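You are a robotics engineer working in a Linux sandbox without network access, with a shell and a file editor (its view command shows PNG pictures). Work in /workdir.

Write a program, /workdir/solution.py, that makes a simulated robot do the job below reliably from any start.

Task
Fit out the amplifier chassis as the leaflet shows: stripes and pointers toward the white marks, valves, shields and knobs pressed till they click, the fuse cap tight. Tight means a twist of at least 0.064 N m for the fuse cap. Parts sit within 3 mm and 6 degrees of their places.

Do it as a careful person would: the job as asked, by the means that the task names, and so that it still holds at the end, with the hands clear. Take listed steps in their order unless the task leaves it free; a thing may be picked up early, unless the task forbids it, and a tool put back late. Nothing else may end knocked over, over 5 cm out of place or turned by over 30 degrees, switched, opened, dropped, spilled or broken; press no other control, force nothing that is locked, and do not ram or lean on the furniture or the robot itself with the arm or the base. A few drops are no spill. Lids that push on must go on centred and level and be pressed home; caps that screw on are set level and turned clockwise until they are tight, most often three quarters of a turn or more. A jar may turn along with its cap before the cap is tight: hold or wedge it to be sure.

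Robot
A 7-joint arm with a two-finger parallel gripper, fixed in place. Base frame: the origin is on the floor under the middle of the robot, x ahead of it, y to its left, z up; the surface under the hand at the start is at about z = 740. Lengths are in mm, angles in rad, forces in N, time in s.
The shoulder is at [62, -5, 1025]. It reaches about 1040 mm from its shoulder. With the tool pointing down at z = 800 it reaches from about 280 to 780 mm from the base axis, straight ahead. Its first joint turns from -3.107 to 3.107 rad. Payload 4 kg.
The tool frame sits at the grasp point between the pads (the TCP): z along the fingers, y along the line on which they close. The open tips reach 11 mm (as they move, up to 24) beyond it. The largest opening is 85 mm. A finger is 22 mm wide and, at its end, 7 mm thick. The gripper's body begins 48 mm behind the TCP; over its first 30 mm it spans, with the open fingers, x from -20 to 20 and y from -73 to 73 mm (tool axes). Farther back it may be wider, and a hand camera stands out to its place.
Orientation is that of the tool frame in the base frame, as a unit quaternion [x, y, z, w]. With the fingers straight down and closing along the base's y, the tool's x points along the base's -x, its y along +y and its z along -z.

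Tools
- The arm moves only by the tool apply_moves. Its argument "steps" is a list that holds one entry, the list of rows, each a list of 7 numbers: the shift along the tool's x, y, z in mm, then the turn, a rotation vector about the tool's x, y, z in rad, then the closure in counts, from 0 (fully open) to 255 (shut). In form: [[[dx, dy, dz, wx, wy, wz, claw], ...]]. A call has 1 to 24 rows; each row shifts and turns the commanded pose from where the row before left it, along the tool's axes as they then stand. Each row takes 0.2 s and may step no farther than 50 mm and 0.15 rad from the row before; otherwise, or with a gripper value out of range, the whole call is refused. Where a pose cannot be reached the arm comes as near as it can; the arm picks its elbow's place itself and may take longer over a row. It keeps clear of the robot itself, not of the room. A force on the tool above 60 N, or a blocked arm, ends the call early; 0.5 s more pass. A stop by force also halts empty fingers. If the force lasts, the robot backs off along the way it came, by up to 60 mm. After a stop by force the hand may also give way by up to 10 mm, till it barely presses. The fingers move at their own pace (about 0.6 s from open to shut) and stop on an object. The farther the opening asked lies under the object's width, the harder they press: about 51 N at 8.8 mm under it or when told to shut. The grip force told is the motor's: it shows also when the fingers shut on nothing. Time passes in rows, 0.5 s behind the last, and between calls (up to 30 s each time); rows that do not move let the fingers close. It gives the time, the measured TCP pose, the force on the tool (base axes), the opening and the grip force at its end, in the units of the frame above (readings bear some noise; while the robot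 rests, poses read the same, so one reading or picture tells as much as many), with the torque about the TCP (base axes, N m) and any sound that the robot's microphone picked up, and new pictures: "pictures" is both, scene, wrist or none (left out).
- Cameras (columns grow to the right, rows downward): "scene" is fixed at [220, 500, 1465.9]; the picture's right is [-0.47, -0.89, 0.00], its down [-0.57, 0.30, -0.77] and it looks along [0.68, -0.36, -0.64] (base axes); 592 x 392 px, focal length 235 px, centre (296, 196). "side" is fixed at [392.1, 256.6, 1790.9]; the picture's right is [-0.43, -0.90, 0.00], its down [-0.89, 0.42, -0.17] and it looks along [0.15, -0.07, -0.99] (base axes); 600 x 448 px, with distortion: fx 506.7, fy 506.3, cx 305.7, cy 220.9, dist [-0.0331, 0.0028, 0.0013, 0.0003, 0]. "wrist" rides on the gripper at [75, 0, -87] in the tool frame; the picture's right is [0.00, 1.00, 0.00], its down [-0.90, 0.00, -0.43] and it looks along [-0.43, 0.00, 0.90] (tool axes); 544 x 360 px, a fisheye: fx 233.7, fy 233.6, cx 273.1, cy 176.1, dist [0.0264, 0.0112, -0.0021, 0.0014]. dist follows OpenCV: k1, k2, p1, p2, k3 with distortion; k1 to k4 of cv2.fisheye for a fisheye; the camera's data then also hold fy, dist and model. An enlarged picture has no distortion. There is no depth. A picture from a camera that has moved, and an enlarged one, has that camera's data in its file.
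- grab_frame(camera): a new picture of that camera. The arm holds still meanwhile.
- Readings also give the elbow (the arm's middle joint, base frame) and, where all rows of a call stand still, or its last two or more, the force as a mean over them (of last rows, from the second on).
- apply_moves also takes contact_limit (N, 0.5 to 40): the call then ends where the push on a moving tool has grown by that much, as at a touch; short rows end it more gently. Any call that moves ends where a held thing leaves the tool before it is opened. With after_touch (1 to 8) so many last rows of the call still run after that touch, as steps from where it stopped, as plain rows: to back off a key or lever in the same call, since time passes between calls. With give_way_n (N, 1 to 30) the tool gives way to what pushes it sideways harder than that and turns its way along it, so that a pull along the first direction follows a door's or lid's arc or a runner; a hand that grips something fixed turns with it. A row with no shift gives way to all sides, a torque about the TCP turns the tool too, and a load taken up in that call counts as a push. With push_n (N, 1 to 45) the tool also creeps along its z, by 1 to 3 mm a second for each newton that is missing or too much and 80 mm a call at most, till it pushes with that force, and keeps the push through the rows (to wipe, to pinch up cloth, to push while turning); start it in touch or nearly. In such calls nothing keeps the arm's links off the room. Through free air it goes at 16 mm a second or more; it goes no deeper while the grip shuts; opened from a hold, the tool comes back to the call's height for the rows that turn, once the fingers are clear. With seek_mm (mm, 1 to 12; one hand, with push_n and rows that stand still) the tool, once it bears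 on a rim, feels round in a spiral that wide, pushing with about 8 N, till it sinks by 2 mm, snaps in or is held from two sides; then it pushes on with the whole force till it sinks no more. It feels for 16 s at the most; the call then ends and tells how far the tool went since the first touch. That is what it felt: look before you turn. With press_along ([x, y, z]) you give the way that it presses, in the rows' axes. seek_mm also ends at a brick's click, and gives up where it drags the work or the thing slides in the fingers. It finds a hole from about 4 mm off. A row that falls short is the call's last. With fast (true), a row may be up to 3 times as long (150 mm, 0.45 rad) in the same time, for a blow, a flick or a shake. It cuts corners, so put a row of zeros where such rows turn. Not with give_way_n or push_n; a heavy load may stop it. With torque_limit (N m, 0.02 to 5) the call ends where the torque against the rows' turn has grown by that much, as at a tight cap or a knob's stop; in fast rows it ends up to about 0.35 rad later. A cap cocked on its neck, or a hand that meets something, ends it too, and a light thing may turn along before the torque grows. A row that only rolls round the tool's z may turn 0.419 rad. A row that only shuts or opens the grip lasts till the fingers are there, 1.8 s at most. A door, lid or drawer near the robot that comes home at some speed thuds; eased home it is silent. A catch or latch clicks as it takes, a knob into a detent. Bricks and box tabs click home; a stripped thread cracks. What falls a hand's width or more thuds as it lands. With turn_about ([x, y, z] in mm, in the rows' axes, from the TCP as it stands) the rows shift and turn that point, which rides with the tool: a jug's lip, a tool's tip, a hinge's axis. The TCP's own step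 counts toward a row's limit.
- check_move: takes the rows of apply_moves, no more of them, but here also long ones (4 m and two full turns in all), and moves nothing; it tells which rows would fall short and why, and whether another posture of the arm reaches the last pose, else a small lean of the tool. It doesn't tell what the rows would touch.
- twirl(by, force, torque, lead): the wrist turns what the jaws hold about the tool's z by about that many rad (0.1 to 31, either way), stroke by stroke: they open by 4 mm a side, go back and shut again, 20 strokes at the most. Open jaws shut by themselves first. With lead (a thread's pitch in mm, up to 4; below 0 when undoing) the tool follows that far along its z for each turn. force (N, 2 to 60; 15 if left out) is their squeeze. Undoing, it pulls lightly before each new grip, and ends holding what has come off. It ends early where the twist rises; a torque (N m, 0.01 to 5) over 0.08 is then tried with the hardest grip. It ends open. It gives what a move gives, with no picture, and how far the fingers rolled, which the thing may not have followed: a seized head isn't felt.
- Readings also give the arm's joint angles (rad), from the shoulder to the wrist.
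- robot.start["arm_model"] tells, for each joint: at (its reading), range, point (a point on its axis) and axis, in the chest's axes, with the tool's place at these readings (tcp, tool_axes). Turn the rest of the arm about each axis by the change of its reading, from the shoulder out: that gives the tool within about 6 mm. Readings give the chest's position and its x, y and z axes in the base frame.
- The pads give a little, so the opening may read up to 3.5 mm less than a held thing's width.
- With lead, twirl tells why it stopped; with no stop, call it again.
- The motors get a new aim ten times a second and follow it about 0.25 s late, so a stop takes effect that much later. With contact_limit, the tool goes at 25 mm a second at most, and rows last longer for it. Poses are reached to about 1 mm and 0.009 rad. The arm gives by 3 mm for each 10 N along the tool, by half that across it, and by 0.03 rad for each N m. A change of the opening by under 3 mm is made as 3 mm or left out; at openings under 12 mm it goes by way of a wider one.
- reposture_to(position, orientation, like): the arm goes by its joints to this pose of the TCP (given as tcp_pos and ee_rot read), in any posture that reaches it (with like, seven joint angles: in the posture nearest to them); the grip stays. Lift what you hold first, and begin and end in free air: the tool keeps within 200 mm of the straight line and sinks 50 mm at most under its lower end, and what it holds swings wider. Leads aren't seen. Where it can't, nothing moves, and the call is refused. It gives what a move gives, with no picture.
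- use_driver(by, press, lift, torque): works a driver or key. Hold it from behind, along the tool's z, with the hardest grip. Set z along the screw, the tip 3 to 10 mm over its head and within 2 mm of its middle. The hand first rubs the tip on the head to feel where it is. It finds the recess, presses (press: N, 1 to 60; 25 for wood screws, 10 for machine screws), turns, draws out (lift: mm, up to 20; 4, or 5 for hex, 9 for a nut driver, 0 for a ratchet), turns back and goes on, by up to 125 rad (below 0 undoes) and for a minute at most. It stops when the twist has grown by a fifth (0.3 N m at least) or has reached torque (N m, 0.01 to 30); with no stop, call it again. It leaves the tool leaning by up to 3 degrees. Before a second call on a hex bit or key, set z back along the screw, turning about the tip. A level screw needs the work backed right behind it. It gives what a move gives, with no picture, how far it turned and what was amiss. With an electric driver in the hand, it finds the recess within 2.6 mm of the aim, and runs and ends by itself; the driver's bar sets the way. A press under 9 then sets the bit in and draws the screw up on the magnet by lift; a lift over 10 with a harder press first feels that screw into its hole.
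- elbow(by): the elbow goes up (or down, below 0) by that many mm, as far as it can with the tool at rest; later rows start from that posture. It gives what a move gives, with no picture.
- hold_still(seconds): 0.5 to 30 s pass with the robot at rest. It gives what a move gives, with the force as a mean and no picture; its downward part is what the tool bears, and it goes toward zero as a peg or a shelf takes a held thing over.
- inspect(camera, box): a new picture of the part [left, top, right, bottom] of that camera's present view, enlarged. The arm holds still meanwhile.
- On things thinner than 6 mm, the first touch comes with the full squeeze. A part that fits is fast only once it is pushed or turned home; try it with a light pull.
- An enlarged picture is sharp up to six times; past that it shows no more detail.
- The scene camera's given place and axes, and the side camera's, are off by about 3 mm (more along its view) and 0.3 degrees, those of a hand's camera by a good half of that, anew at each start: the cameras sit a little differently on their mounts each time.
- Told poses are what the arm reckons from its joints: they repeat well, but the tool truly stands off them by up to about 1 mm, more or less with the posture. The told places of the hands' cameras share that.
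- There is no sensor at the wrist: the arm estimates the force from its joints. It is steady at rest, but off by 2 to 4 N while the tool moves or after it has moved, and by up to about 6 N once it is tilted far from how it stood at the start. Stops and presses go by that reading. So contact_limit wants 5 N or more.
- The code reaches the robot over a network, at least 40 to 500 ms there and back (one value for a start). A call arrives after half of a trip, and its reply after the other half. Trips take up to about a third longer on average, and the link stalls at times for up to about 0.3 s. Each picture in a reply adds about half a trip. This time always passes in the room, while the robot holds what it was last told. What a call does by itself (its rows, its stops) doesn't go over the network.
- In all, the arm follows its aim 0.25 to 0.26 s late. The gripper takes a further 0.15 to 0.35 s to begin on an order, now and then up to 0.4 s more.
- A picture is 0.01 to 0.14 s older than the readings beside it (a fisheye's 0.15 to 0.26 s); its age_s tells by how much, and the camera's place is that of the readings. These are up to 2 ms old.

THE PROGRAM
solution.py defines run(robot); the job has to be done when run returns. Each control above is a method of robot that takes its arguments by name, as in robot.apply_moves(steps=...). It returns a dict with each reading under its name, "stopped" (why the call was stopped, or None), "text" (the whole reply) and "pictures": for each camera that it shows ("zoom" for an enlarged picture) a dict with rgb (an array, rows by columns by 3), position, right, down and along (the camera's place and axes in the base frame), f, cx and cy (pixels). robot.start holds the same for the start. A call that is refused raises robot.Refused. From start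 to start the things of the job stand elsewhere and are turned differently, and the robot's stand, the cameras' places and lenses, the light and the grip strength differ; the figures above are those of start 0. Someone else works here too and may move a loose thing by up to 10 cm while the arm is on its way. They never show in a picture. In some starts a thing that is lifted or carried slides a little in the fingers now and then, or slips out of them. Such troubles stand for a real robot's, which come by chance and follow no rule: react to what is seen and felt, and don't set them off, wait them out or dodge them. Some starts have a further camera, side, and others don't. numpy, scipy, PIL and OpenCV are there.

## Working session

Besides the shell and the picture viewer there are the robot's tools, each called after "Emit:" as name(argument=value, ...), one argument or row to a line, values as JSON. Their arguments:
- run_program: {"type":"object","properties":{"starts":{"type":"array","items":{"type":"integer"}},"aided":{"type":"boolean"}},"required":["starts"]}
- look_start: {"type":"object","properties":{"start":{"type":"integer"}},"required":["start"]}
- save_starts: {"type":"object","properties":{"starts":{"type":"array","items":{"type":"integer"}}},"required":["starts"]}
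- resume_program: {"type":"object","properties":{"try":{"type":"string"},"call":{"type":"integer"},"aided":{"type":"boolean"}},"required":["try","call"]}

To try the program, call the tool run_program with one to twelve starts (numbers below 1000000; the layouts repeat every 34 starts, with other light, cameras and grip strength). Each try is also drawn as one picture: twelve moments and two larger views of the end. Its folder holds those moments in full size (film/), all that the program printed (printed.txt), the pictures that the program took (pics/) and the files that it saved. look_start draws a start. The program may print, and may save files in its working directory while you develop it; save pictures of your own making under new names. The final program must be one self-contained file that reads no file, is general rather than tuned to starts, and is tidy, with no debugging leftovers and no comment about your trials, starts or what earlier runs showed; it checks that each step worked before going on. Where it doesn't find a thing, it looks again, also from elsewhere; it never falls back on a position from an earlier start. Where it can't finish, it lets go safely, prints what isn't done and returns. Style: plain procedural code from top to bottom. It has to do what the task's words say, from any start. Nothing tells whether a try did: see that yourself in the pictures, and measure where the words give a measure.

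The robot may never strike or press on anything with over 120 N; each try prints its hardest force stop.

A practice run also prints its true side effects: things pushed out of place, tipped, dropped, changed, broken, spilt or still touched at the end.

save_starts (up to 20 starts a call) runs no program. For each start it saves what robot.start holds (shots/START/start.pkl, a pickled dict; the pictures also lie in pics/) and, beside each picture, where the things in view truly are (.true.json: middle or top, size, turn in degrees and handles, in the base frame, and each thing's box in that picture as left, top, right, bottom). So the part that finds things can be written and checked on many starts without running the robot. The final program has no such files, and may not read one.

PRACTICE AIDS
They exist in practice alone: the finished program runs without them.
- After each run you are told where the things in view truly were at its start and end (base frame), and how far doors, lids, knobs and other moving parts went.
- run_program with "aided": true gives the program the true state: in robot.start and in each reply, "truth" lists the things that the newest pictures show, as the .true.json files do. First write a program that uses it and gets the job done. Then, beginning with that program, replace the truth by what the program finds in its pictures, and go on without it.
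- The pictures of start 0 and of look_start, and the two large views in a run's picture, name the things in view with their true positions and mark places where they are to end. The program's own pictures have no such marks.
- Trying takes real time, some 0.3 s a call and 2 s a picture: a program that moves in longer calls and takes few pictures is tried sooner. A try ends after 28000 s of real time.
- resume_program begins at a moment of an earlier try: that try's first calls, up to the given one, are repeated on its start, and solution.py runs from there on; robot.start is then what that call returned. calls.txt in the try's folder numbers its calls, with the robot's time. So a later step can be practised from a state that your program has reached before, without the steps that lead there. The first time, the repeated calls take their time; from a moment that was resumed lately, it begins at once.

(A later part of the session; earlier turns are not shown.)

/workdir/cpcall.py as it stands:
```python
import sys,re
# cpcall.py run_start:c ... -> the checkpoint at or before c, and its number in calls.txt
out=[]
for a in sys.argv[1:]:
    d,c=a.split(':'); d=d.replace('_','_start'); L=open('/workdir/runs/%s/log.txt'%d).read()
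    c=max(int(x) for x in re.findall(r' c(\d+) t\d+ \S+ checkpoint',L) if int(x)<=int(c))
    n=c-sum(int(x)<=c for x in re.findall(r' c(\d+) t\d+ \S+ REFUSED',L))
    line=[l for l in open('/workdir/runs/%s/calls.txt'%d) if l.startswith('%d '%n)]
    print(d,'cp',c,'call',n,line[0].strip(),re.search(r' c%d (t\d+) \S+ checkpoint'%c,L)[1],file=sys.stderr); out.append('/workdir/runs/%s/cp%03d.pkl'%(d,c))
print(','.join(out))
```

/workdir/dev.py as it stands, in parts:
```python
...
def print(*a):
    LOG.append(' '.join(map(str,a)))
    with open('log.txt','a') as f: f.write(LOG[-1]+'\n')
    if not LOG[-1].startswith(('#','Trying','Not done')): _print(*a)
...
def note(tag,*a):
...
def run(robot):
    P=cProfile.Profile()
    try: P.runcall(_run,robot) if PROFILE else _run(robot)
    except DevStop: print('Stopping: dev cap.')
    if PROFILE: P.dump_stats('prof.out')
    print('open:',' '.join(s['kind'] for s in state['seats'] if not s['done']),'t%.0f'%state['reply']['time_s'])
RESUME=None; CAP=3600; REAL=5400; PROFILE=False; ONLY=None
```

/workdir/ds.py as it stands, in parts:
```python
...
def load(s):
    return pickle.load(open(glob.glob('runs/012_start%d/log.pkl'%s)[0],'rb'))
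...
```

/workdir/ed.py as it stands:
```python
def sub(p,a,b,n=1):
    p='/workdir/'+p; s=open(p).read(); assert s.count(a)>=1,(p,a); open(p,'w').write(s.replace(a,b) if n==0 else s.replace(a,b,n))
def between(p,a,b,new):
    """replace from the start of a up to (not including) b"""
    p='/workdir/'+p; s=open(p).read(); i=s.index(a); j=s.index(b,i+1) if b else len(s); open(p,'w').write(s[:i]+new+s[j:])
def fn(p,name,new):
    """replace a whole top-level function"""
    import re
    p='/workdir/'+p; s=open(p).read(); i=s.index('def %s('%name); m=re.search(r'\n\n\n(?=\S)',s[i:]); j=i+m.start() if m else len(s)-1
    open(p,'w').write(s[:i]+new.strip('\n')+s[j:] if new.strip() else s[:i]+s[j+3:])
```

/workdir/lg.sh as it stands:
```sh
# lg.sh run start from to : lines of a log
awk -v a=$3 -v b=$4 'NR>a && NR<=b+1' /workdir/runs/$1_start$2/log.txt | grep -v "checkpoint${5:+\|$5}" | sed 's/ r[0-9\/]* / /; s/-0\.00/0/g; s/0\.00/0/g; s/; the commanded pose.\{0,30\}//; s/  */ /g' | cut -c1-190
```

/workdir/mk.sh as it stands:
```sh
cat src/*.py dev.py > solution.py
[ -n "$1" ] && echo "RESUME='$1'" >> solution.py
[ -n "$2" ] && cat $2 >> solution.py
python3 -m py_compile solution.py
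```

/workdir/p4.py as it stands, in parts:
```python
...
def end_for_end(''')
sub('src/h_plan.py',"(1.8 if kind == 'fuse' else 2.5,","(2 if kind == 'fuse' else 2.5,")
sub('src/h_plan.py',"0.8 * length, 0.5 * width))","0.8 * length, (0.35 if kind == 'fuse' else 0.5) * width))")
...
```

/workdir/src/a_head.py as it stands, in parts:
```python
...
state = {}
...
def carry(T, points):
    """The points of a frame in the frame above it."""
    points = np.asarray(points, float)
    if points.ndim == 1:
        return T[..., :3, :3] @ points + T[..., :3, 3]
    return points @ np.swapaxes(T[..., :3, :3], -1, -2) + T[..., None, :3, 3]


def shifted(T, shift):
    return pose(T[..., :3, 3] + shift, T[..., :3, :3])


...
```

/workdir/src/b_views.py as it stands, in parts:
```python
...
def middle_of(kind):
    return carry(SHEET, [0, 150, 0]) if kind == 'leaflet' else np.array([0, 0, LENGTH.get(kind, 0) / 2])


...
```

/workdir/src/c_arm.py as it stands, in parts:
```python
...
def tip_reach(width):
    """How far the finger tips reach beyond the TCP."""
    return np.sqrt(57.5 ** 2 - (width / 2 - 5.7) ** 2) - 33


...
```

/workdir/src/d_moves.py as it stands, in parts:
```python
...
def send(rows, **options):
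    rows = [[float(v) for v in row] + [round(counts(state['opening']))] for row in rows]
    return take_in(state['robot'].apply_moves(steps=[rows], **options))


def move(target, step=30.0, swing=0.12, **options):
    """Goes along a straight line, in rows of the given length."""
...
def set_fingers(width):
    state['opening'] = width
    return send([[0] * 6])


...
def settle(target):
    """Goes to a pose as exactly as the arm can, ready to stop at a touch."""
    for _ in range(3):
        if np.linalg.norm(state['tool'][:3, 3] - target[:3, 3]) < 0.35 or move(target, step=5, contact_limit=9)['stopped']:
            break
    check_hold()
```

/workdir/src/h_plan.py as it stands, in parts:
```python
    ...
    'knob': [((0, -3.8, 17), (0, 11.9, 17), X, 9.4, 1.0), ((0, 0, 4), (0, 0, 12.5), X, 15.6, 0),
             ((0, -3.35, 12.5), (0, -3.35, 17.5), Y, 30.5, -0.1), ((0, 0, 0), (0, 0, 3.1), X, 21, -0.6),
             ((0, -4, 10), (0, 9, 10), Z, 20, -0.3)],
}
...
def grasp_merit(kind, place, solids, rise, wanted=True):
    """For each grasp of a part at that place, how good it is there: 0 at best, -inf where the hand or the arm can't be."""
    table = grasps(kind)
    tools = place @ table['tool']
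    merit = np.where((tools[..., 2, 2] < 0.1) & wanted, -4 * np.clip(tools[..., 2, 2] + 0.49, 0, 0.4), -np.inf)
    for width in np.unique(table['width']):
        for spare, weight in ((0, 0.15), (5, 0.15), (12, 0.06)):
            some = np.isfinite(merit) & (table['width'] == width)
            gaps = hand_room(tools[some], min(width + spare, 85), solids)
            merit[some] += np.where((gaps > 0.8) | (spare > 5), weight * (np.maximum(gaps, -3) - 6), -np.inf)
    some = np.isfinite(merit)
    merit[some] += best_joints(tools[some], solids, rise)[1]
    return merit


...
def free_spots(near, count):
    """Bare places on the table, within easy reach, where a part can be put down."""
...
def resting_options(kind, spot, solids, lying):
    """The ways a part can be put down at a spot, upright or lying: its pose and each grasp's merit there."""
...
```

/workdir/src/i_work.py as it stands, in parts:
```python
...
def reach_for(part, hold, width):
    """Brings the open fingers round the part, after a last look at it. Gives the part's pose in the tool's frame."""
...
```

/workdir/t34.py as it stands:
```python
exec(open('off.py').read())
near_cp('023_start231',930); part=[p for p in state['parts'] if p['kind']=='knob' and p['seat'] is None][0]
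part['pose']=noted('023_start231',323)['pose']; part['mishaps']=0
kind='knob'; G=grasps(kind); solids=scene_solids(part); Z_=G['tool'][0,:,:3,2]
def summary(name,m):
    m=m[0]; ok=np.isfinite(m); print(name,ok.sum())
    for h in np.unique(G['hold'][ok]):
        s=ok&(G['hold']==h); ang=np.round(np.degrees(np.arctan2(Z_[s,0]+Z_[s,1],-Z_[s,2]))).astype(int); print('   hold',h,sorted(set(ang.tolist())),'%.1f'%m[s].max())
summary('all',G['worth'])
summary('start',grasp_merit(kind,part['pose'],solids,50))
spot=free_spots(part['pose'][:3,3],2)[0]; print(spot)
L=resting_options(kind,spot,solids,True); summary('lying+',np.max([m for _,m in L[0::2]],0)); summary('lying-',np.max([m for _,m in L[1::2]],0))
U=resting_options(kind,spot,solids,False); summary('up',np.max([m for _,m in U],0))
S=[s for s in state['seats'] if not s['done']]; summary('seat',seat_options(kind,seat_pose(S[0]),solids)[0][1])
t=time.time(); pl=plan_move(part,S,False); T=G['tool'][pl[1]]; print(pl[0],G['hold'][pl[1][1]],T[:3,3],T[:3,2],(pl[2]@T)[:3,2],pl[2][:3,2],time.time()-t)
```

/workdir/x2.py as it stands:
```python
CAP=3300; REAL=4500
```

```bash
cd /workdir; export OMP_NUM_THREADS=1 OPENBLAS_NUM_THREADS=1; timeout 550 python3 t34.py 2>&1 | tail -40; cat src/b_shapes.py
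```

```text
all 1116
   hold 0 [-165, -150, -135, -120, -90, -75, -60, -45, -30, -15, 0, 15, 30, 45, 60, 75] 2.7
   hold 1 [-180, -165, -150, -135, -120, -105, -90, -75, -60, -45, -30, -15, 0, 15, 30, 45, 60, 75, 90, 105, 120, 135, 150, 165] 1.6
   hold 2 [-165, -150, -135, -120, -105, -90, -75, -60, -45, -30, -15, 0, 15, 30, 45, 60, 75, 90, 105, 120, 135, 150, 165, 180] 1.3
   hold 3 [-180, -165, -150, -135, -120, -105, -90, -75, -60, -45, -30, -15, 0, 15, 30, 45, 60, 75, 90, 105, 120, 135, 150, 165] 0.7
   hold 4 [-90, 90] 1.5
start 42
   hold 1 [-180, -165, -150, -135] -0.4
   hold 2 [-165, 165, 180] -1.5
   hold 3 [-180, -165, -150, -135] 0.0
[405.99 221.93 739.07]
lying+ 59
   hold 2 [30, 45, 60, 75, 90, 105, 120, 135, 150, 165] 0.0
   hold 4 [90] -1.2
lying- 59
   hold 2 [-165, -150, -135, -120, -105, -90, -75, -60, -45, -30] 0.0
   hold 4 [-90] -1.2
up 229
   hold 0 [-75, -60, -45, -30, -15, 0, 15, 30, 45, 60, 75] 0.0
   hold 1 [-75, -60, -15, 15, 60, 75] -0.8
   hold 2 [-75, -60, -45, -30, -15, 0, 15, 30, 45, 60, 75] 0.0
seat 70
   hold 0 [-15, 0, 15, 30, 45] -0.7
   hold 2 [-45, 0, 15] -0.7
Traceback (most recent call last):
  File "/workdir/t34.py", line 15, in <module>
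    t=time.time(); pl=plan_move(part,S,False); T=G['tool'][pl[1]]; print(pl[0],G['hold'][pl[1][1]],T[:3,3],T[:3,2],(pl[2]@T)[:3,2],pl[2][:3,2],time.time()-t)
                                                           ~~^^^
TypeError: 'NoneType' object is not subscriptable


# ---------------------------------------------------------------- what the things look like

def block(x0, x1, y0, y1, z0, z1):
    low, high = np.array([x0, y0, z0], float), np.array([x1, y1, z1], float)
    return pose((low + high) / 2), (high - low) / 2, False


def drum(radius, z0, z1, x=0, y=0):
    return pose([x, y, (z0 + z1) / 2]), np.array([radius, radius, (z1 - z0) / 2]), True


TABLE, DECK = 740.0, 47.0
BIG_SOCKETS = [(-63, 42), (-2, 42), (61, 42)]
SMALL_SOCKETS = [(-136, -35), (-80, -35), (-24, -35)]
SHAFTS = [(36, -35), (90, -35)]
HOLDER = (143, -35)
BIG_HOLES = [(33, 68), (33, 0), (-33, 68)]
SMALL_HOLES = [(-33, 0), (33, -68), (-33, -68)]
FUSE_BLOCK = (-33, -80)
VALVES = ('rectifier', 'power', 'preamp')
SHEET = pose(axes=spin(60.5 * DEG, X))

SOLIDS = {
    'rectifier': [drum(10.5, 0, 10), drum(16, 10, 33), drum(17, 33, 50), drum(19.5, 50, 80), drum(14, 80, 103)],
    'power': [drum(10.5, 0, 10), drum(16, 10, 32), drum(14.5, 32, 88)],
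    'preamp': [drum(6.5, 0, 7), drum(10.5, 7, 53), drum(6, 53, 61)],
    'shield': [drum(13.5, 0, 65)],
    'fuse': [drum(3.15, 0, 32)],
    'cap': [drum(9.5, 0, 18)],
    'knob': [drum(10.5, 0, 3.1), drum(7.8, 3, 12.5), block(-4.7, 4.7, -3.8, 11.9, 12.5, 20), block(-2.2, 2.2, -11, -3, 3, 20)]
            + [(pose([1.8 * side, -10.6, 11.5], spin(-17.5 * side * DEG)), np.array([0.7, 7, 8.4]), False) for side in (1, -1)],
    'chassis': [block(-170, 170, -85, 85, -DECK, 0), block(-167, -107, 10, 74, 0, 52), block(107, 167, 10, 74, 0, 52)]
               + [drum(17, 0, 12, *at) for at in BIG_SOCKETS] + [drum(11.8, 0, 8, *at) for at in SMALL_SOCKETS]
               + [drum(3, 0, 14, *at) for at in SHAFTS] + [drum(9, 0, 14, *HOLDER), drum(6, 14, 20, *HOLDER)],
    'rack': [block(-67.5, 67.5, -105, 105, 0, 8), block(-60, 60, -95, 95, 0, 20)],
    'board': [block(-67.5, 67.5, -115, 115, 0, 8), block(-45.5, -20.5, -92.5, -67.5, 8, 18)],
    'leaflet': [(SHEET @ pose([0, 156, -6]), np.array([214, 158, 10]), False), block(-214, 214, 75, 200, 0, 130),
                block(-214, 214, 140, 200, 0, 250), block(-800, 800, 185, 290, 0, 230)],
}


def solids_of(thing):
    shapes = thing.get('solids') or SOLIDS[thing['kind']]
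    return [(thing['pose'] @ T, half, is_round) for T, half, is_round in shapes]


def scene_solids(*left_out):
    """The table and everything known to be on it."""
    solids = [block(-2000, 2000, -2000, 2000, 0, state['table'])]
    for thing in state['things']:
        if thing['pose'] is not None and not any(thing is other for other in left_out + (state['held'],)):
            solids += solids_of(thing)
    return solids


def distance(points, solid):
    """Signed distance of points from a box or a cylinder."""
    T, half, is_round = solid
    x, y, z = np.moveaxis(abs((points - T[:3, 3]) @ T[:3, :3]), -1, 0)
    if is_round:
        x, z = np.hypot(x, y) - half[0], z - half[2]
        return np.hypot(np.maximum(x, 0), np.maximum(z, 0)) + np.minimum(np.maximum(x, z), 0)
    x, y, z = x - half[0], y - half[1], z - half[2]
    outside = np.sqrt(np.maximum(x, 0) ** 2 + np.maximum(y, 0) ** 2 + np.maximum(z, 0) ** 2)
    return outside + np.minimum(np.maximum(np.maximum(x, y), z), 0)


def first_hit(origins, rays, solids, shrink=0.0):
    """How far the rays go till they enter a solid."""
    nearest = np.full(rays.shape[:-1], np.inf)
    for T, half, is_round in solids:
        o, d, half = (origins - T[:3, 3]) @ T[:3, :3], rays @ T[:3, :3] + 1e-9, half - shrink
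        enter, leave = (-np.sign(d) * half - o) / d, (np.sign(d) * half - o) / d
        if is_round:
            a, b = d[..., 0] ** 2 + d[..., 1] ** 2, o[..., 0] * d[..., 0] + o[..., 1] * d[..., 1]
            root = np.sqrt(np.maximum(b * b - a * (o[..., 0] ** 2 + o[..., 1] ** 2 - half[0] ** 2), 0))
            enter[..., 0] = enter[..., 1] = (-b - root) / a
            leave[..., 0] = leave[..., 1] = (-b + root) / a
        enter, leave = np.maximum(enter.max(-1), 0), leave.min(-1)
        nearest = np.where(leave > enter, np.minimum(nearest, enter), nearest)
    return nearest


def clearance(frames, centres, radii, solids, enough=30.0, worst=-3.0):
    """For each frame, the least gap between spheres that ride on it and the solids."""
    gaps = np.full(len(frames), enough)
    if not len(frames):
        return gaps
    cells = np.unique(np.round(centres / 45), axis=0, return_inverse=True)[1].ravel()
    for cell in range(cells.max() + 1):
        own, size = centres[cells == cell], radii[cells == cell]
        middle = own.mean(0)
        extent = (np.linalg.norm(own - middle, axis=1) + size).max()
        middles = carry(frames, middle)
        for solid in solids:
            near = np.flatnonzero((distance(middles, solid) - extent < gaps) & (gaps > worst))
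            if len(near):
                gaps[near] = np.minimum(gaps[near], (distance(carry(frames[near], own), solid) - size).min(1))
    return gaps


def skin(kind):
    """Points on the surface of a part."""
    points = []
    for T, half, is_round in SOLIDS[kind]:
        levels = np.linspace(-1, 1, int(half[2] / 4) + 2)
        if is_round:
            ring = grid(np.arange(16) * np.pi / 8, levels)
            points.append(carry(T, (heading(ring[:, 0]) + ring[:, 1:] * Z) * half))
        else:
            points.append(carry(T, grid((-1, 1), (-1, 1), levels) * half))
    return np.vstack(points)
```

```bash
cd /workdir; export OMP_NUM_THREADS=1 OPENBLAS_NUM_THREADS=1; cat > t35.py <<'E'
exec(open('t34.py').read().split("summary('all'")[0])
print(part['pose'])
st=grasp_merit(kind,part['pose'],solids,50)[0]
spot=free_spots(part['pose'][:3,3],2)[0]
L=resting_options(kind,spot,solids,True); ly=np.max([m for _,m in L],0)[0]
T=G['tool'][0]; ang=np.round(np.degrees(np.arctan2(Z_[:,0]+Z_[:,1],-Z_[:,2]))).astype(int)
for i in np.flatnonzero((G['hold']==2)&(abs(ang)>=135)&(T[:,1,1]>0)):
    tip=T[i,:3,3]+tip_reach(30.5)*T[i,:3,2]
    print(i,ang[i],tip,'%.1f %.1f w%.1f'%(st[i],ly[i],G['worth'][0,i]))
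E
timeout 550 python3 t35.py 2>&1 | tail -70
```

```text
[[ -0.3    0.95   0.01 380.74]
 [  0.95   0.3   -0.    16.99]
 [ -0.     0.01  -1.   759.81]
 [  0.     0.     0.     1.  ]]
408 135 [-3.28 -3.35 21.5 ] -inf -0.6 w0.5
409 135 [-0.28 -3.35 18.5 ] -inf -1.5 w1.1
410 135 [ 3.22 -3.35 15.5 ] -inf -inf w1.3
411 135 [ 8.22 -3.35 14.5 ] -inf -inf w1.1
417 150 [-7.03 -3.35 21.5 ] -inf -0.1 w-0.1
418 150 [-5.03 -3.35 21.5 ] -inf -0.8 w0.4
419 150 [-2.03 -3.35 19.5 ] -inf -1.7 w1.1
420 150 [ 1.47 -3.35 17.5 ] -inf -inf w1.3
421 150 [ 6.47 -3.35 14.5 ] -inf -inf w1.2
427 165 [-8.13 -3.35 20.5 ] -inf -inf w-0.1
428 165 [-6.13 -3.35 19.5 ] -inf -inf w0.4
429 165 [-3.13 -3.35 19.5 ] -inf -inf w1.1
430 165 [ 0.37 -3.35 18.5 ] -inf -inf w1.3
431 165 [ 5.37 -3.35 16.5 ] -1.5 -inf w1.3
433 180 [ 0.   -3.35 18.5 ] -1.8 -inf w1.3
439 -165 [ 8.13 -3.35 20.5 ] -inf -0.4 w-0.1
440 -165 [ 6.13 -3.35 19.5 ] -inf -1.1 w0.4
441 -165 [ 3.13 -3.35 19.5 ] -inf -inf w1.1
442 -165 [-0.37 -3.35 18.5 ] -inf -inf w1.3
443 -165 [-5.37 -3.35 16.5 ] -1.9 -inf w1.3
449 -150 [ 7.03 -3.35 21.5 ] -inf -0.1 w-0.1
450 -150 [ 5.03 -3.35 21.5 ] -inf -0.8 w0.4
451 -150 [ 2.03 -3.35 19.5 ] -inf -1.7 w1.1
452 -150 [-1.47 -3.35 17.5 ] -inf -inf w1.3
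453 -150 [-6.47 -3.35 14.5 ] -inf -inf w1.2
458 -135 [ 3.28 -3.35 21.5 ] -inf -0.6 w0.5
459 -135 [ 0.28 -3.35 18.5 ] -inf -1.5 w1.1
460 -135 [-3.22 -3.35 15.5 ] -inf -inf w1.3
461 -135 [-8.22 -3.35 14.5 ] -inf -inf w1.1
```

```bash
cd /workdir; export OMP_NUM_THREADS=1 OPENBLAS_NUM_THREADS=1; cat > p5.py <<'E'
exec(open('ed.py').read())
sub('src/h_plan.py',"""((0, 0, 0), (0, 0, 3.1), X, 21, -0.6),
             ((0, -4, 10), (0, 9, 10), Z, 20, -0.3)],""","""((0, 0, 0), (0, 0, 3.1), X, 21, -0.6),
             ((0, -4, 10), (0, 9, 10), Z, 20, -0.3), ((0, -3.9, 0), (0, -3.9, 7), Y, 29.6, -1.2)],""")
sub('src/h_plan.py',"-4 * np.clip(tools[..., 2, 2] + 0.49, 0, 0.4)","-9 * np.clip(tools[..., 2, 2] + 0.49, 0, 0.3)")
E
python3 p5.py; timeout 550 python3 t34.py 2>&1 | tail -32; sh lg.sh 023 214 225 262 | cut -c1-170
```

```text
all 1316
   hold 0 [-165, -150, -135, -120, -90, -75, -60, -45, -30, -15, 0, 15, 30, 45, 60, 75] 2.7
   hold 1 [-180, -165, -150, -135, -120, -105, -90, -75, -60, -45, -30, -15, 0, 15, 30, 45, 60, 75, 90, 105, 120, 135, 150, 165] 1.6
   hold 2 [-165, -150, -135, -120, -105, -90, -75, -60, -45, -30, -15, 0, 15, 30, 45, 60, 75, 90, 105, 120, 135, 150, 165, 180] 1.3
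   hold 3 [-180, -165, -150, -135, -120, -105, -90, -75, -60, -45, -30, -15, 0, 15, 30, 45, 60, 75, 90, 105, 120, 135, 150, 165] 0.7
   hold 4 [-90, 90] 1.5
   hold 5 [-165, -150, -135, -120, -105, -90, -75, -60, -45, -30, -15, 0, 15, 30, 45, 60, 75, 90, 105, 120, 135, 150, 165, 180] 0.3
start 112
   hold 1 [-180, -165, -150, -135] -0.4
   hold 2 [-165, 165, 180] -1.5
   hold 3 [-180, -165, -150, -135] 0.0
   hold 5 [-165, -150, -135, -120, -105, 105, 120, 135, 150, 165, 180] 0.0
[405.99 221.93 739.07]
lying+ 104
   hold 2 [30, 45, 60, 75, 90, 105, 120, 135, 150, 165] 0.0
   hold 4 [90] -1.2
   hold 5 [30, 45, 60, 75, 90, 105, 120, 135, 150, 165] 0.0
lying- 104
   hold 2 [-165, -150, -135, -120, -105, -90, -75, -60, -45, -30] 0.0
   hold 4 [-90] -1.2
   hold 5 [-165, -150, -135, -120, -105, -90, -75, -60, -45, -30] 0.0
up 229
   hold 0 [-75, -60, -45, -30, -15, 0, 15, 30, 45, 60, 75] 0.0
   hold 1 [-75, -60, -15, 15, 60, 75] -0.8
   hold 2 [-75, -60, -45, -30, -15, 0, 15, 30, 45, 60, 75] 0.0
seat 70
   hold 0 [-15, 0, 15, 30, 45] -0.7
   hold 2 [-45, 0, 15] -0.7
-1.8008954456784023 5 [-12.28  -3.9  -13.97] [0.26 0.   0.97] [-0.77 -0.45 -0.45] [-0.85 -0.49 -0.21] 22.60153079032898
#225 c609 t1326 chassis [0.49] [0.2] [ 0.67 -0.18 0.07] <509.1 -487.5 787.0 z(0 0 1.00) yaw-22.5>
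#226 c612 t1331 poised [ 0.43 -0.02 14.56]
#227 c613 t1334 touched 0.79 [-0.42 -0.32]
#228 c615 t1335 grip cap [0.48 0.48 0.2 ] 0 64.01 <0.0 -0.1 -0.2 z(-0.01 0 1.00) yaw0.0> <627.0 -574.8 807.9 z(-0.01 0 1.00) yaw-7.0>
#229 c615 t1335 height False <-0.2 -0.6 0.7 z(-0.01 0 1.00) yaw15.5>
#231 c626 t1362 examine cap 0.62 <627.8 -574.5 807.2 z(0.01 0 1.00) yaw-22.7>
#232 c626 t1362 ends 0.37 [0.13 0.11 0.18 0.32 0.23 0.28] [-0.87 -0.87 -0.73 0.84 0.85 0.69]
#233 c626 t1362 sits <0.6 -0.3 0.3 z(0.01 0 1.00) yaw-0.3>
#234 c626 t1362 tighten 5 -0.12 <-5.5 -1.5 29.1 z(0.48 0.13 -0.87) yaw15.0>
#235 c629 t1372 still there cap 0.11 0.77 <627.2 -574.2 807.1 z(0.01 0 1.00) yaw-22.7>
#236 c635 t1381 closed 18.40 19.20 [-0.8, -0.9, -1.5] [0.13, -0.18, 0.18]
#237 c636 t1381 STOP apply_moves stopped in row 4: the torque grew by the amount asked. 837.3] [-1. -2.4 0. ] [-0.88 1.1 0.05 0.84 -0.45 0.81 0.81]
#238 c636 t1382 stroke 0.20 0 stopped in row 4: the torque grew by the amount asked 0.0] [0.24, -0.23, 0.27]
#239 c642 t1389 closed 18.70 18.90 [0.0, -3.6, -0.5] [0.14, -0.39, 0.24]
#240 c643 t1394 stroke 1.31 0.20 None [-1.1, -0.6, -0.9] [-0.04, -0.25, 0.31]
#241 c648 t1402 closed 18.40 18.40 [-1.2, -2.2, -2.1] [0.42, -0.45, 0.28]
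#242 c649 t1407 stroke 1.31 1.51 None [2.2, 1.7, 0.0] [-0.05, -0.11, 0.13]
#243 c655 t1416 closed 18.70 19.00 [-2.4, -1.7, -0.7] [0.22, -0.34, 0.31]
#244 c656 t1420 stroke 1.30 2.82 None [0.6, 0.9, -1.0] [0.11, -0.36, 0.3]
#245 c662 t1430 closed 18.70 19.60 [0.4, -0.2, -0.4] [0.02, 0.03, 0.11]
#246 c663 t1430 STOP apply_moves stopped in row 4: the torque grew by the amount asked.5 836.8] [-1. -1.2 0.8] [-0.87 1.08 0.07 0.87 -0.46 0.78 0.78]
#247 c663 t1432 stroke 0.24 4.12 stopped in row 4: the torque grew by the amount asked 0.8] [0.24, -0.27, 0.32]
#248 c668 t1438 closed 18.70 19.10 [-1.8, -1.3, -0.4] [0.22, -0.33, 0.16]
#249 c669 t1443 stroke 1.31 4.37 None [1.1, -1.3, -1.6] [0.05, -0.18, 0.19]
#250 c675 t1452 closed 18.40 18.10 [-2.4, -2.0, 0.0] [0.33, -0.31, 0.31]
#251 c676 t1458 stroke 1.31 5.67 None [0.1, 0.5, -0.5] [-0.09, -0.11, 0.23]
#252 c679 t1464 closed 18.70 18.70 [-1.2, -2.1, 0.9] [0.1, 0.11, 0.25]
#253 c680 t1464 STOP apply_moves stopped in row 18: the torque grew by the amount asked9 835.7] [-1.9 -0.5 -1. ] [-0.46 1.16 0.68 0.83 -0.42 0.82 -0.43]
#254 c680 t1468 stroke 1.15 6.98 stopped in row 18: the torque grew by the amount asked-1.0] [-0.02, -0.23, 0.36]
#255 c686 t1478 closed 18.70 17.60 [-2.1, -2.2, 1.3] [0.17, -0.24, 0.22]
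#256 c687 t1478 STOP apply_moves stopped in row 2: the torque grew by the amount asked.8 835.6] [-1.2 -1.7 1.2] [-0.94 1.15 -0.03 0.73 -0.41 0.92 0.96]
#257 c687 t1479 stroke 0.04 8.14 stopped in row 2: the torque grew by the amount asked 1.2] [0.24, -0.09, 0.24]
#258 c693 t1486 closed 18.70 19.10 [1.7, -3.7, 1.2] [0.34, 0.0, 0.28]
#259 c694 t1486 STOP apply_moves stopped in row 18: the torque grew by the amount asked2 834.7] [-0.7 -1.7 -0.5] [-0.47 1.15 0.65 0.85 -0.4 0.8 -0.42]
#260 c694 t1490 stroke 1.14 8.18 stopped in row 18: the torque grew by the amount asked-0.5] [0.09, -0.23, 0.2]
#261 c700 t1499 closed 18.40 18.70 [-0.8, -3.8, -0.3] [0.09, -0.18, 0.21]
#262 c701 t1504 stroke 1.30 9.32 None [0.8, 0.2, -1.4] [0.14, -0.29, 0.2]
```

```bash
cd /workdir; export OMP_NUM_THREADS=1 OPENBLAS_NUM_THREADS=1; cat > p6.py <<'E'
exec(open('ed.py').read())
fn('src/i_work.py','screw_aslant','''
def screw_aslant(part, hold, stroke):
    """Swings the leaning hand round the cap, stroke by stroke, in a light grip that slips on a tight cap. Tells whether it got that far."""
    axis = carry(reach_for(part, hold, 18.3), middle_of('cap'))
    start, rolled, rows = state['tool'], 0.0, int(np.ceil(stroke / 0.07))
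    row = -stroke / rows * np.r_[1.5 / (2 * np.pi) * start[2, :3], start[2, :3]]
    for _ in range(int(24 / stroke)):
        set_fingers(14)
        note('closed', state['reply']['gripper_width'], state['reply']['grasp_force'], state['reply']['ft_force'], state['reply']['ft_torque'])
        send([row] * rows, turn_about=axis.tolist(), torque_limit=0.45)
        rolled += Rotation.from_matrix(start[:3, :3].T @ state['tool'][:3, :3]).magnitude()
        note('stroke', rolled, state['reply']['stopped'], state['reply']['ft_force'], state['reply']['ft_torque'])
        set_fingers(30)
        if rolled > 16:
            return True
        move(shifted(start, -min(1.5 * rolled / (2 * np.pi), 3) * Z))
        settle(shifted(start, -min(1.5 * rolled / (2 * np.pi), 3) * Z))
    return False
''')
E
python3 p6.py; sh mk.sh /workdir/runs/023_start208/cp671.pkl,/workdir/runs/023_start231/cp683.pkl,/workdir/runs/023_start214/cp618.pkl x2.py; ls runs | tail -3; ls runs/023_start214/cp618.pkl runs/023_start231/cp683.pkl runs/023_start208/cp671.pkl
```

```text
023_start222
023_start227
023_start231
runs/023_start208/cp671.pkl
runs/023_start214/cp618.pkl
runs/023_start231/cp683.pkl
```

Emit:
resume_program(
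  try="023_start214",
  call=612,
)

```text
start 214: the program crashed; ended at 1337 s after 0 calls; force stops 0; side effects: none; picture: runs/024_start214/film.png
truly, at the start (base frame, mm): amplifier chassis middle [509.0, -487.0, 789.0], turned -23.0 degrees; power valve middle [317.0, -588.0, 793.0], turned 45.0 degrees; power valve middle [222.0, -587.0, 793.0], turned 45.0 degrees; rectifier valve middle [269.0, -540.0, 800.0], turned 45.0 degrees; preamp valve middle [270.0, -635.0, 783.0], turned 45.0 degrees; valve shield middle [662.0, -118.0, 761.0], turned 130.0 degrees; preamp valve middle [318.0, -683.0, 783.0], turned 45.0 degrees; valve shield middle [678.0, -169.0, 761.0], turned 115.0 degrees; preamp valve middle [365.0, -636.0, 783.0], turned 45.0 degrees; valve shield middle [771.0, -384.0, 754.0], turned 94.0 degrees; pointer knob middle [662.0, -295.0, 754.0], turned -42.0 degrees; pointer knob middle [731.0, -262.0, 758.0], turned -133.0 degrees; fuse cap middle [802.0, -288.0, 749.0], turned -137.0 degrees; amplifier leaflet middle [280.0, -271.0, 873.0], turned 45.0 degrees; valve rack middle [293.0, -612.0, 750.0], turned 45.0 degrees
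truly, at the end (base frame, mm): amplifier chassis middle [509.0, -487.0, 789.0], turned -23.0 degrees; power valve middle [467.0, -424.0, 831.0], turned -23.0 degrees; power valve middle [523.0, -448.0, 831.0], turned -23.0 degrees; rectifier valve middle [581.0, -472.0, 839.0], turned -23.0 degrees; preamp valve middle [422.0, -488.0, 818.0], turned 30.0 degrees; valve shield middle [370.0, -467.0, 819.0], turned -156.0 degrees; preamp valve middle [473.0, -510.0, 818.0], turned 24.0 degrees; valve shield middle [473.0, -510.0, 819.0], turned -140.0 degrees; preamp valve middle [370.0, -467.0, 818.0], turned 34.0 degrees; valve shield middle [422.0, -488.0, 819.0], turned 115.0 degrees; pointer knob middle [662.0, -295.0, 754.0], turned -42.0 degrees; pointer knob middle [731.0, -262.0, 758.0], turned -133.0 degrees; fuse cap middle [628.0, -574.0, 816.0], turned -55.0 degrees; valve rack middle [293.0, -611.0, 750.0], turned 45.0 degrees; shield board middle [689.0, -216.0, 749.0], turned 45.0 degrees; amplifier leaflet middle [280.0, -262.0, 873.0], turned 49.0 degrees
Traceback (most recent call last):
  File "solution.py", line 2230, in run
    try: P.runcall(_run,robot) if PROFILE else _run(robot)
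                                               ~~~~^^^^^^^
  File "solution.py", line 2166, in run
    begin(robot)
    ~~~~~^^^^^^^
  File "solution.py", line 2138, in begin
    opening=85, heard='', table=TABLE, headroom=290, lens=robot.start['pictures']['wrist'], eye_fix=np.eye(4),
                                                          ~~~~~~~~~~~~~~~~~~~~~~~^^^^^^^^^
KeyError: 'wrist'
```

```bash
cd /workdir; export OMP_NUM_THREADS=1 OPENBLAS_NUM_THREADS=1; python3 - <<'E'
exec(open('ed.py').read())
sub('dev.py',"""    P=cProfile.Profile()
""","""    P=cProfile.Profile()
    if RESUME and robot.start['time_s']>0:
        S0=pickle.load(open('/workdir/shots/0/start.pkl','rb')); robot.start['pictures']=S0['pictures']
        for k in ('arm_model','chest position'): robot.start.setdefault(k,S0[k])
""")
E
sh mk.sh /workdir/runs/023_start208/cp671.pkl,/workdir/runs/023_start231/cp683.pkl,/workdir/runs/023_start214/cp618.pkl x2.py
```

```text
(no output)
```

Emit:
resume_program(
  try="023_start214",
  call=612,
)

```text
start 214: the program ran to its end; ended at 1743 s after 194 calls; force stops 0; side effects: none; picture: runs/025_start214/film.png
truly, at the start (base frame, mm): amplifier chassis middle [509.0, -487.0, 789.0], turned -23.0 degrees; power valve middle [317.0, -588.0, 793.0], turned 45.0 degrees; power valve middle [222.0, -587.0, 793.0], turned 45.0 degrees; rectifier valve middle [269.0, -540.0, 800.0], turned 45.0 degrees; preamp valve middle [270.0, -635.0, 783.0], turned 45.0 degrees; valve shield middle [662.0, -118.0, 761.0], turned 130.0 degrees; preamp valve middle [318.0, -683.0, 783.0], turned 45.0 degrees; valve shield middle [678.0, -169.0, 761.0], turned 115.0 degrees; preamp valve middle [365.0, -636.0, 783.0], turned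 45.0 degrees; valve shield middle [771.0, -384.0, 754.0], turned 94.0 degrees; pointer knob middle [662.0, -295.0, 754.0], turned -42.0 degrees; pointer knob middle [731.0, -262.0, 758.0], turned -133.0 degrees; fuse cap middle [802.0, -288.0, 749.0], turned -137.0 degrees; amplifier leaflet middle [280.0, -271.0, 873.0], turned 45.0 degrees; valve rack middle [293.0, -612.0, 750.0], turned 45.0 degrees
truly, at the end (base frame, mm): amplifier chassis middle [509.0, -487.0, 789.0], turned -23.0 degrees; power valve middle [467.0, -424.0, 831.0], turned -23.0 degrees; power valve middle [523.0, -447.0, 831.0], turned -23.0 degrees; rectifier valve middle [581.0, -472.0, 838.0], turned -23.0 degrees; valve shield middle [370.0, -467.0, 819.0], turned -156.0 degrees; valve shield middle [473.0, -510.0, 819.0], turned -139.0 degrees; valve shield middle [422.0, -488.0, 819.0], turned 115.0 degrees; pointer knob middle [527.0, -536.0, 798.0], turned -22.0 degrees; pointer knob middle [577.0, -557.0, 798.0], turned -23.0 degrees; fuse cap middle [628.0, -574.0, 813.0], turned -56.0 degrees; valve rack middle [293.0, -611.0, 750.0], turned 45.0 degrees; shield board middle [689.0, -216.0, 749.0], turned 45.0 degrees; amplifier leaflet middle [273.0, -260.0, 873.0], turned 47.0 degrees
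open:  t1743
```

```bash
cd /workdir; grep -E "stroke|HEARD|STOP|Trying|plan" runs/025_start214/log.txt | cut -c1-170; cat runs/025_start214/printed.txt | tail -5; ls runs/025_start214 | head -30
```

```text
#11 c636 t1383 r41/3 stroke 1.57 None [1.8, -0.6, -0.2] [-0.11, 0.0, 0.21]
#13 c643 t1398 r62/3 stroke 3.14 None [1.4, -0.1, -2.2] [-0.02, -0.19, 0.16]
#15 c650 t1414 r83/3 stroke 4.71 None [1.4, -0.4, -1.3] [-0.14, -0.24, 0.28]
#17 c657 t1429 r104/3 stroke 6.28 None [1.9, -1.7, -0.5] [-0.21, -0.13, 0.16]
#19 c664 t1445 r128/3 stroke 7.86 None [1.5, 0.5, -0.1] [-0.05, -0.22, 0.19]
#21 c671 t1460 r151/3 stroke 9.43 None [3.5, -2.3, -2.0] [0.09, -0.19, 0.17]
#23 c678 t1477 r174/3 stroke 11.00 None [2.6, 0.3, 0.7] [0.12, -0.17, 0.24]
#25 c685 t1493 r196/3 stroke 12.57 None [1.6, 0.4, 1.4] [0.33, -0.22, 0.4]
#27 c692 t1510 r220/3 stroke 14.13 None [0.4, 2.8, -0.6] [0.28, -0.11, 0.3]
#29 c699 t1526 r241/3 stroke 15.71 None [-0.4, 3.7, 3.3] [0.11, -0.15, 0.13]
#31 c706 t1542 r262/3 stroke 17.28 None [-1.3, 3.9, 0.2] [0.21, -0.12, 0.24]
#34 c709 t1547 r268/5 plan knob 1.25 0,114 <0.0 11.5 36.0 z(0.00 -0.26 -0.97) yaw-90.0> 36,-35
#45 c734 t1589 r318/16 plan knob 0.94 0,65 <0.0 -13.0 36.2 z(0.00 0.50 -0.87) yaw-90.0> None
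#54 c767 t1664 r368/19 plan knob -1.22 0,348 <-13.5 -3.4 31.3 z(0.71 0.00 -0.71) yaw0.0> 90,-35
#69 c795 t1715 r433/20 STOP apply_moves stopped in row 3: the arm was blocked (hand on something outside); the commanded pose is n [ 563.7 -550.3  823.2] [ 0.3 -0.3  2.4]
open:  t1743
calls.txt
cp618.pkl
cp709.pkl
cp734.pkl
cp767.pkl
cp811.pkl
film
film.png
log.txt
n005.jpg
n005.pkl
n009.jpg
n009.pkl
n035.jpg
n035.pkl
n037.jpg
n037.pkl
n038.jpg
n038.pkl
n046.jpg
n046.pkl
n050.jpg
n050.pkl
n052.jpg
n052.pkl
n055.jpg
n055.pkl
n057.jpg
n057.pkl
n058.jpg
```

```bash
cd /workdir; sh lg.sh 025 214 54 80 | cut -c1-200; grep -n "^79[4-6]" runs/025_start214/calls.txt | cut -c1-300; sed -n '1,3p' runs/025_start214/calls.txt | cut -c1-200; python3 cpcall.py 023_208:671 023_231:683
```

```text
#54 c767 t1664 plan knob -1.22 0,348 <-13.5 -3.4 31.3 z(0.71 0 -0.71) yaw0.0> 90,-35
#55 c771 t1675 still there knob 0.63 0.52 <610.3 12.6 740.1 z(0 -0.01 1.00) yaw30.5>
#56 c777 t1684 gripped knob 31.10 30.50
#57 c781 t1693 grip knob [0.32 0.31 0.3 ] 0 9.02 <1.7 0.0 0.2 z(0 0 1.00) yaw-0.0> <579.0 -553.5 866.4 z(0 0 1.00) yaw-22.4>
#58 c782 t1693 chassis [0.23] [0.07] [0.06 0.24 0.01] <508.7 -486.9 786.9 z(0 0 1.00) yaw-22.4>
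#59 c785 t1701 poised [ 0.77 0.3 17.72]
#60 c786 t1704 touched 10.46 [-0.16 -0.04]
#61 c787 t1705 lean 12 [-0. -0.1 -0.2] [-1.5, -1.6, 8.2] 
#62 c788 t1706 lean 20 [ 0.3 -0.2 -0.6] [-2.2, -0.7, 12.8] 
#63 c789 t1708 lean 28 [ 0.4 -0.2 -0.8] [-2.0, -1.2, 18.4] 
#64 c790 t1709 lean 36 [-0.31 -0.1 -4. ] [3.1, -4.1, 20.2] 
#65 c791 t1711 lean 36 [-0.31 -0.1 -4.3 ] [2.4, -4.1, 23.1] 
#66 c792 t1712 lean 44 [-0.61 0.5 -5.1 ] [3.7, -3.4, 26.9] 
#67 c793 t1713 lean 52 [-0.61 0.6 -5.2 ] [2.9, -2.3, 31.5] 
#68 c794 t1715 lean 60 [-0.51 0.69 -5.39] [0.4, -2.0, 35.9] 
#69 c795 t1715 STOP apply_moves stopped in row 3: the arm was blocked (hand on something outside) 0.3 -0.3 2.4] [-0.98 0.93 -0.01 1.4 2.03 -0.38 -1.55]
#70 c796 t1717 grip knob [0.09 0.52 0.45] 1 3.85 <3.3 0.0 4.7 z(-0.23 0 0.97) yaw-0.1> <578.3 -553.6 795.3 z(-0.14 0.11 0.99) yaw-20.9>
#71 c796 t1717 height False <0.9 -0.6 8.1 z(-0.17 0.04 0.99) yaw1.4>
#72 c798 t1720 grip knob [0.49 0.5 0.46] 0 3.94 <0.0 0.0 -0.0 z(0 0 1.00) yaw-0.0> <577.8 -553.6 873.8 z(-0.15 0.11 0.98) yaw-20.8>
#73 c799 t1720 chassis [0.3] [0.1] [-0.09 0.3 0. ] <508.6 -486.8 786.9 z(0 0 1.00) yaw-22.4>
#74 c802 t1727 poised [-0.06 -0.44 16.56]
#75 c803 t1730 touched 5.13 [ 0.4 -0.43]
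#76 c804 t1732 lean 12 [-0. 0. -0.1] [-2.0, -2.8, 6.8] 
#77 c805 t1733 lean 20 [ 0.1 -0.1 -0.2] [-1.9, -1.6, 11.8] 
#78 c806 t1734 lean 28 [ 0.1 -0.1 -0.3] [-2.2, -0.9, 16.8] 
#79 c807 t1736 lean 36 [-0.1 -0.3 -1.5] [-2.9, -2.1, 20.5] snap
#80 c808 t1737 height True snap <0.7 -0.4 3.6 z(0 0 1.00) yaw0.1>
794:794 1727.3 s apply_moves
795:795 1730.3 s apply_moves
796:796 1731.7 s apply_moves
1 2.0 s apply_moves
2 5.7 s reposture_to
3 6.0 s inspect
/workdir/runs/023_start208/cp671.pkl,/workdir/runs/023_start231/cp683.pkl023_start208 cp 671 call 666 666 1211.7 s apply_moves t1212
023_start231 cp 683 call 680 680 1426.2 s apply_moves t1426
```

Emit:
resume_program(
  try="023_start208",
  call=666,
)

```text
start 208: the program ran to its end; ended at 1628 s after 206 calls; force stops 0; side effects: none; picture: runs/026_start208/film.png
truly, at the start (base frame, mm): amplifier chassis middle [552.0, 205.0, 789.0], turned 5.0 degrees; power valve middle [543.0, 390.0, 755.0], turned 65.0 degrees; power valve middle [678.0, 558.0, 793.0], turned -90.0 degrees; rectifier valve middle [677.0, 406.0, 758.0], turned 151.0 degrees; preamp valve middle [618.0, 422.0, 750.0], turned -153.0 degrees; valve shield middle [656.0, 80.0, 754.0], turned 129.0 degrees; preamp valve middle [542.0, 558.0, 783.0], turned -90.0 degrees; valve shield middle [702.0, -102.0, 761.0], turned -4.0 degrees; preamp valve middle [542.0, 492.0, 783.0], turned -90.0 degrees; valve shield middle [560.0, -12.0, 761.0], turned 18.0 degrees; pointer knob middle [623.0, -99.0, 758.0], turned 47.0 degrees; pointer knob middle [497.0, -123.0, 748.0], turned -111.0 degrees; fuse cap middle [634.0, -35.0, 757.0], turned -139.0 degrees; shield board middle [601.0, -45.0, 749.0], turned -103.0 degrees
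truly, at the end (base frame, mm): amplifier chassis middle [552.0, 205.0, 789.0], turned 5.0 degrees; power valve middle [547.0, 247.0, 831.0], turned 5.0 degrees; power valve middle [486.0, 242.0, 831.0], turned 5.0 degrees; rectifier valve middle [610.0, 252.0, 838.0], turned 5.0 degrees; preamp valve middle [420.0, 159.0, 818.0], turned -94.0 degrees; valve shield middle [531.0, 168.0, 819.0], turned -54.0 degrees; preamp valve middle [531.0, 168.0, 818.0], turned -91.0 degrees; valve shield middle [420.0, 159.0, 819.0], turned 37.0 degrees; preamp valve middle [476.0, 164.0, 818.0], turned -89.0 degrees; valve shield middle [476.0, 164.0, 819.0], turned -89.0 degrees; pointer knob middle [645.0, 174.0, 798.0], turned 5.0 degrees; pointer knob middle [592.0, 170.0, 798.0], turned 5.0 degrees; fuse cap middle [698.0, 182.0, 813.0], turned -115.0 degrees; shield board middle [601.0, -44.0, 749.0], turned -103.0 degrees; amplifier leaflet middle [862.0, 281.0, 873.0], turned -91.0 degrees; valve rack middle [610.0, 524.0, 750.0], turned -90.0 degrees
open:  t1628
```

```bash
cd /workdir; sh lg.sh 026 208 0 70 "lean" | cut -c1-180
```

```text
#4 c680 t1239 sweep chassis [388. 422. 740.] 55 <552.1 206.0 786.6 z(0 0 1.00) yaw4.9>
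#5 c680 t1239 candidate fuse 0.42 [381.85 424.49 740.96]
#6 c687 t1256 examine fuse 0.44 <398.2 419.5 741.9 z(-0.95 0.30 0) yaw-102.0>
#7 c687 t1256 plan fuse -2.74 0,71 <0.0 19.7 45.2 z(0 -0.50 -0.87) yaw90.0> 143,-35
#8 c691 t1269 still there fuse 0.64 1.55 <397.0 419.9 741.8 z(-0.95 0.30 0) yaw-107.3>
#9 c698 t1278 gripped fuse 6.00 6.30
#10 c704 t1289 grip fuse [0.34 0.37 0.32] 0 60.22 <0.1 -0.0 -0.4 z(0 0 1.00) yaw-0.0> <697.0 183.5 838.0 z(0 0 1.00) yaw139.9>
#11 c705 t1289 chassis [0.4] [0.26] [-0.07 -0.38 -0.03] <552.1 205.6 786.5 z(0 0 1.00) yaw4.9>
#12 c709 t1294 poised [ 0.03 0.27 16.49]
#13 c710 t1296 touched 0.19 [-0.47 0.17]
#14 c710 t1296 height True <-0.5 0.2 0.2 z(0 0 1.00) yaw134.9>
#16 c723 t1316 examine fuse 0.39 <697.5 182.6 785.1 z(0 0 1.00) yaw4.9>
#17 c723 t1316 sits <-0.1 -0.7 -3.6 z(0 0 1.00) yaw0.0>
#20 c723 t1316 plan cap 0.53 4,1 <0.0 0.0 28.4 z(0 0 -1.00) yaw-30.0> 143,-35
#21 c727 t1324 still there cap 0.57 1.23 <633.6 -35.5 747.3 z(-0.02 0.01 1.00) yaw-8.8>
#22 c733 t1331 gripped cap 18.40 18.30
#23 c736 t1335 grip cap [0.45 0.42 0.42] 0 34.20 <0.6 -0.4 0.0 z(0 0 1.00) yaw-0.0> <697.6 184.4 846.9 z(0 0 1.00) yaw5.1>
#24 c737 t1335 chassis [0.15] [0.19] [0.32 0.46 0.01] <552.4 206.5 786.6 z(0 0 1.00) yaw4.9>
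#25 c740 t1339 poised [ 0.81 -0.08 15.63]
#26 c741 t1341 touched 2.03 [-0.34 0.63]
#27 c741 t1341 height True <-0.3 0.7 2.0 z(0 0 1.00) yaw0.0>
#29 c755 t1366 examine cap 0.54 <697.3 182.8 808.4 z(0.47 -0.41 0.78) yaw4.5>
#30 c755 t1366 ends 0.25 [0.07 0.31 0.31 0.06 0.37 0.42] [-0.92 -0.37 -0.21 0.91 0.3 0.13]
#31 c755 t1366 sits <-0.3 -0.6 1.7 z(0.44 -0.44 0.78) yaw-0.4>
Trying again: the cap does not sit right.
#34 c756 t1369 plan cap 0.69 4,27 <-5.0 2.9 29.1 z(0.43 -0.25 -0.87) yaw-30.0> 143,-35
#35 c761 t1380 still there cap 0.14 1.38 <697.4 182.0 809.5 z(0.47 -0.41 0.78) yaw4.5>
#36 c766 t1386 gripped cap 18.80 18.30
#37 c769 t1395 grip cap [0.4 0.47 0.45] 0 6.83 <-0.2 0.0 0.7 z(0 0 1.00) yaw0.0> <697.4 183.0 847.0 z(0 0 1.00) yaw109.7>
#38 c770 t1395 chassis [0.24] [0.19] [ 0.03 -0.28 0.01] <552.2 205.7 786.6 z(0 0 1.00) yaw4.9>
#39 c773 t1399 poised [-0.7 -0.28 13.57]
#40 c774 t1401 touched -0.14 [0.98 0.08]
#41 c774 t1401 height True <1.0 -0.0 -0.1 z(0 0 1.00) yaw104.8>
#43 c784 t1415 examine cap 0.49 <697.3 184.2 807.2 z(0 0 1.00) yaw-6.4>
#44 c784 t1415 ends 0.42 [0.16 0.29 0.2 0.14 0.31 0.27] [-0.86 -0.73 -0.73 0.84 0.69 0.68]
#45 c784 t1415 sits <-0.2 0.9 0.5 z(0 0 1.00) yaw-11.3>
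#46 c784 t1415 tighten 0 1.29 <0.0 0.0 28.4 z(0 0 -1.00) yaw105.0>
#47 c787 t1419 still there cap 0.77 1.12 <697.4 183.7 808.1 z(0 0 1.00) yaw-6.4>
#48 c793 t1481 twirl 12.41 the twist at the wrist rose to the torque asked for None
#51 c795 t1484 plan knob 1.47 0,114 <0.0 11.5 36.0 z(0 -0.26 -0.97) yaw-90.0> 90,-35
#52 c799 t1492 still there knob 0.49 0.50 <620.3 -96.1 747.5 z(0.01 0 1.00) yaw47.1>
#53 c805 t1499 gripped knob 10.40 9.40
#54 c809 t1505 grip knob [0.4 0.41 0.39] 0 15.46 <-0.0 -1.8 -0.4 z(0 0 1.00) yaw0.0> <644.7 177.7 826.0 z(0 0 1.00) yaw5.3>
#55 c810 t1505 chassis [0.28] [0.26] [ 0.11 -0.18 -0. ] <552.2 205.8 786.6 z(0 0 1.00) yaw4.9>
#56 c813 t1509 poised [-0.24 0.17 18.55]
#57 c814 t1512 touched 1.61 [ 0.19 -0.78]
#61 c818 t1516 height True snap <-0.2 -0.4 0.5 z(0 0.01 1.00) yaw-0.1>
#63 c821 t1520 plan knob -1.46 0,512 <20.0 -3.4 25.3 z(-0.71 0 -0.71) yaw0.0> None
#64 c827 t1549 still there knob 0.49 0.45 <497.1 -112.3 749.4 z(-0.34 -0.92 -0.21) yaw-113.2>
#65 c833 t1556 gripped knob 31.20 30.50
#66 c836 t1558 REFUSED reposture_to it found no way there; nothing moved [-0.9 0.92 -0.07 1.63 -0.83 1.3 2.59] [-1.11 0.79 0. 2.12 -1.29 0.83 -0.31]
#67 c839 t1568 grip knob [0.37 0.51 0.37] 0 78.55 <-0.4 -0.1 -0.1 z(0 0 1.00) yaw-0.0> <431.7 -215.4 769.8 z(0 0 1.00) yaw-149.7>
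#68 c841 t1572 put down -0.07 [3.1, -2.6, 0.9]
#69 c850 t1587 examine knob 0.56 <432.3 -216.4 739.0 z(0.02 0.02 1.00) yaw-150.9>
```

Emit:
resume_program(
  try="023_start231",
  call=680,
)

```text
start 231: the program ran to its end; ended at 2021 s after 236 calls; force stops 1, the hardest at 60 N; side effects: none; picture: runs/027_start231/film.png
truly, at the start (base frame, mm): amplifier chassis middle [626.0, 73.0, 789.0], turned -90.0 degrees; power valve middle [565.0, 259.0, 755.0], turned -84.0 degrees; power valve middle [678.0, 408.0, 793.0], turned -90.0 degrees; rectifier valve middle [678.0, 342.0, 800.0], turned -90.0 degrees; preamp valve middle [610.0, 408.0, 783.0], turned -90.0 degrees; valve shield middle [695.0, -152.0, 780.0], turned -90.0 degrees; preamp valve middle [542.0, 408.0, 783.0], turned -90.0 degrees; valve shield middle [612.0, -154.0, 761.0], turned -38.0 degrees; preamp valve middle [542.0, 342.0, 783.0], turned -90.0 degrees; valve shield middle [567.0, -246.0, 761.0], turned -86.0 degrees; pointer knob middle [499.0, -306.0, 748.0], turned 80.0 degrees; pointer knob middle [472.0, -97.0, 750.0], turned 139.0 degrees; fuse cap middle [694.0, -276.0, 749.0], turned 6.0 degrees; shield board middle [610.0, -185.0, 749.0], turned -90.0 degrees
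truly, at the end (base frame, mm): amplifier chassis middle [626.0, 73.0, 789.0], turned -90.0 degrees; cartridge fuse middle [592.0, -70.0, 802.0], turned 90.0 degrees; power valve middle [667.0, 75.0, 831.0], turned -90.0 degrees; power valve middle [666.0, 136.0, 831.0], turned -89.0 degrees; rectifier valve middle [668.0, 12.0, 838.0], turned -90.0 degrees; preamp valve middle [590.0, 96.0, 818.0], turned -96.0 degrees; valve shield middle [590.0, 152.0, 820.0], turned -178.0 degrees; preamp valve middle [590.0, 152.0, 817.0], turned -80.0 degrees; valve shield middle [590.0, 208.0, 819.0], turned 118.0 degrees; preamp valve middle [590.0, 208.0, 817.0], turned -164.0 degrees; valve shield middle [591.0, 96.0, 819.0], turned -142.0 degrees; pointer knob middle [588.0, -18.0, 798.0], turned -89.0 degrees; pointer knob middle [588.0, 36.0, 798.0], turned -89.0 degrees; fuse cap middle [454.0, -260.0, 749.0], turned -72.0 degrees; amplifier leaflet middle [831.0, 177.0, 873.0], turned -90.0 degrees; shield board middle [615.0, -201.0, 749.0], turned -91.0 degrees
open:  t2021
```

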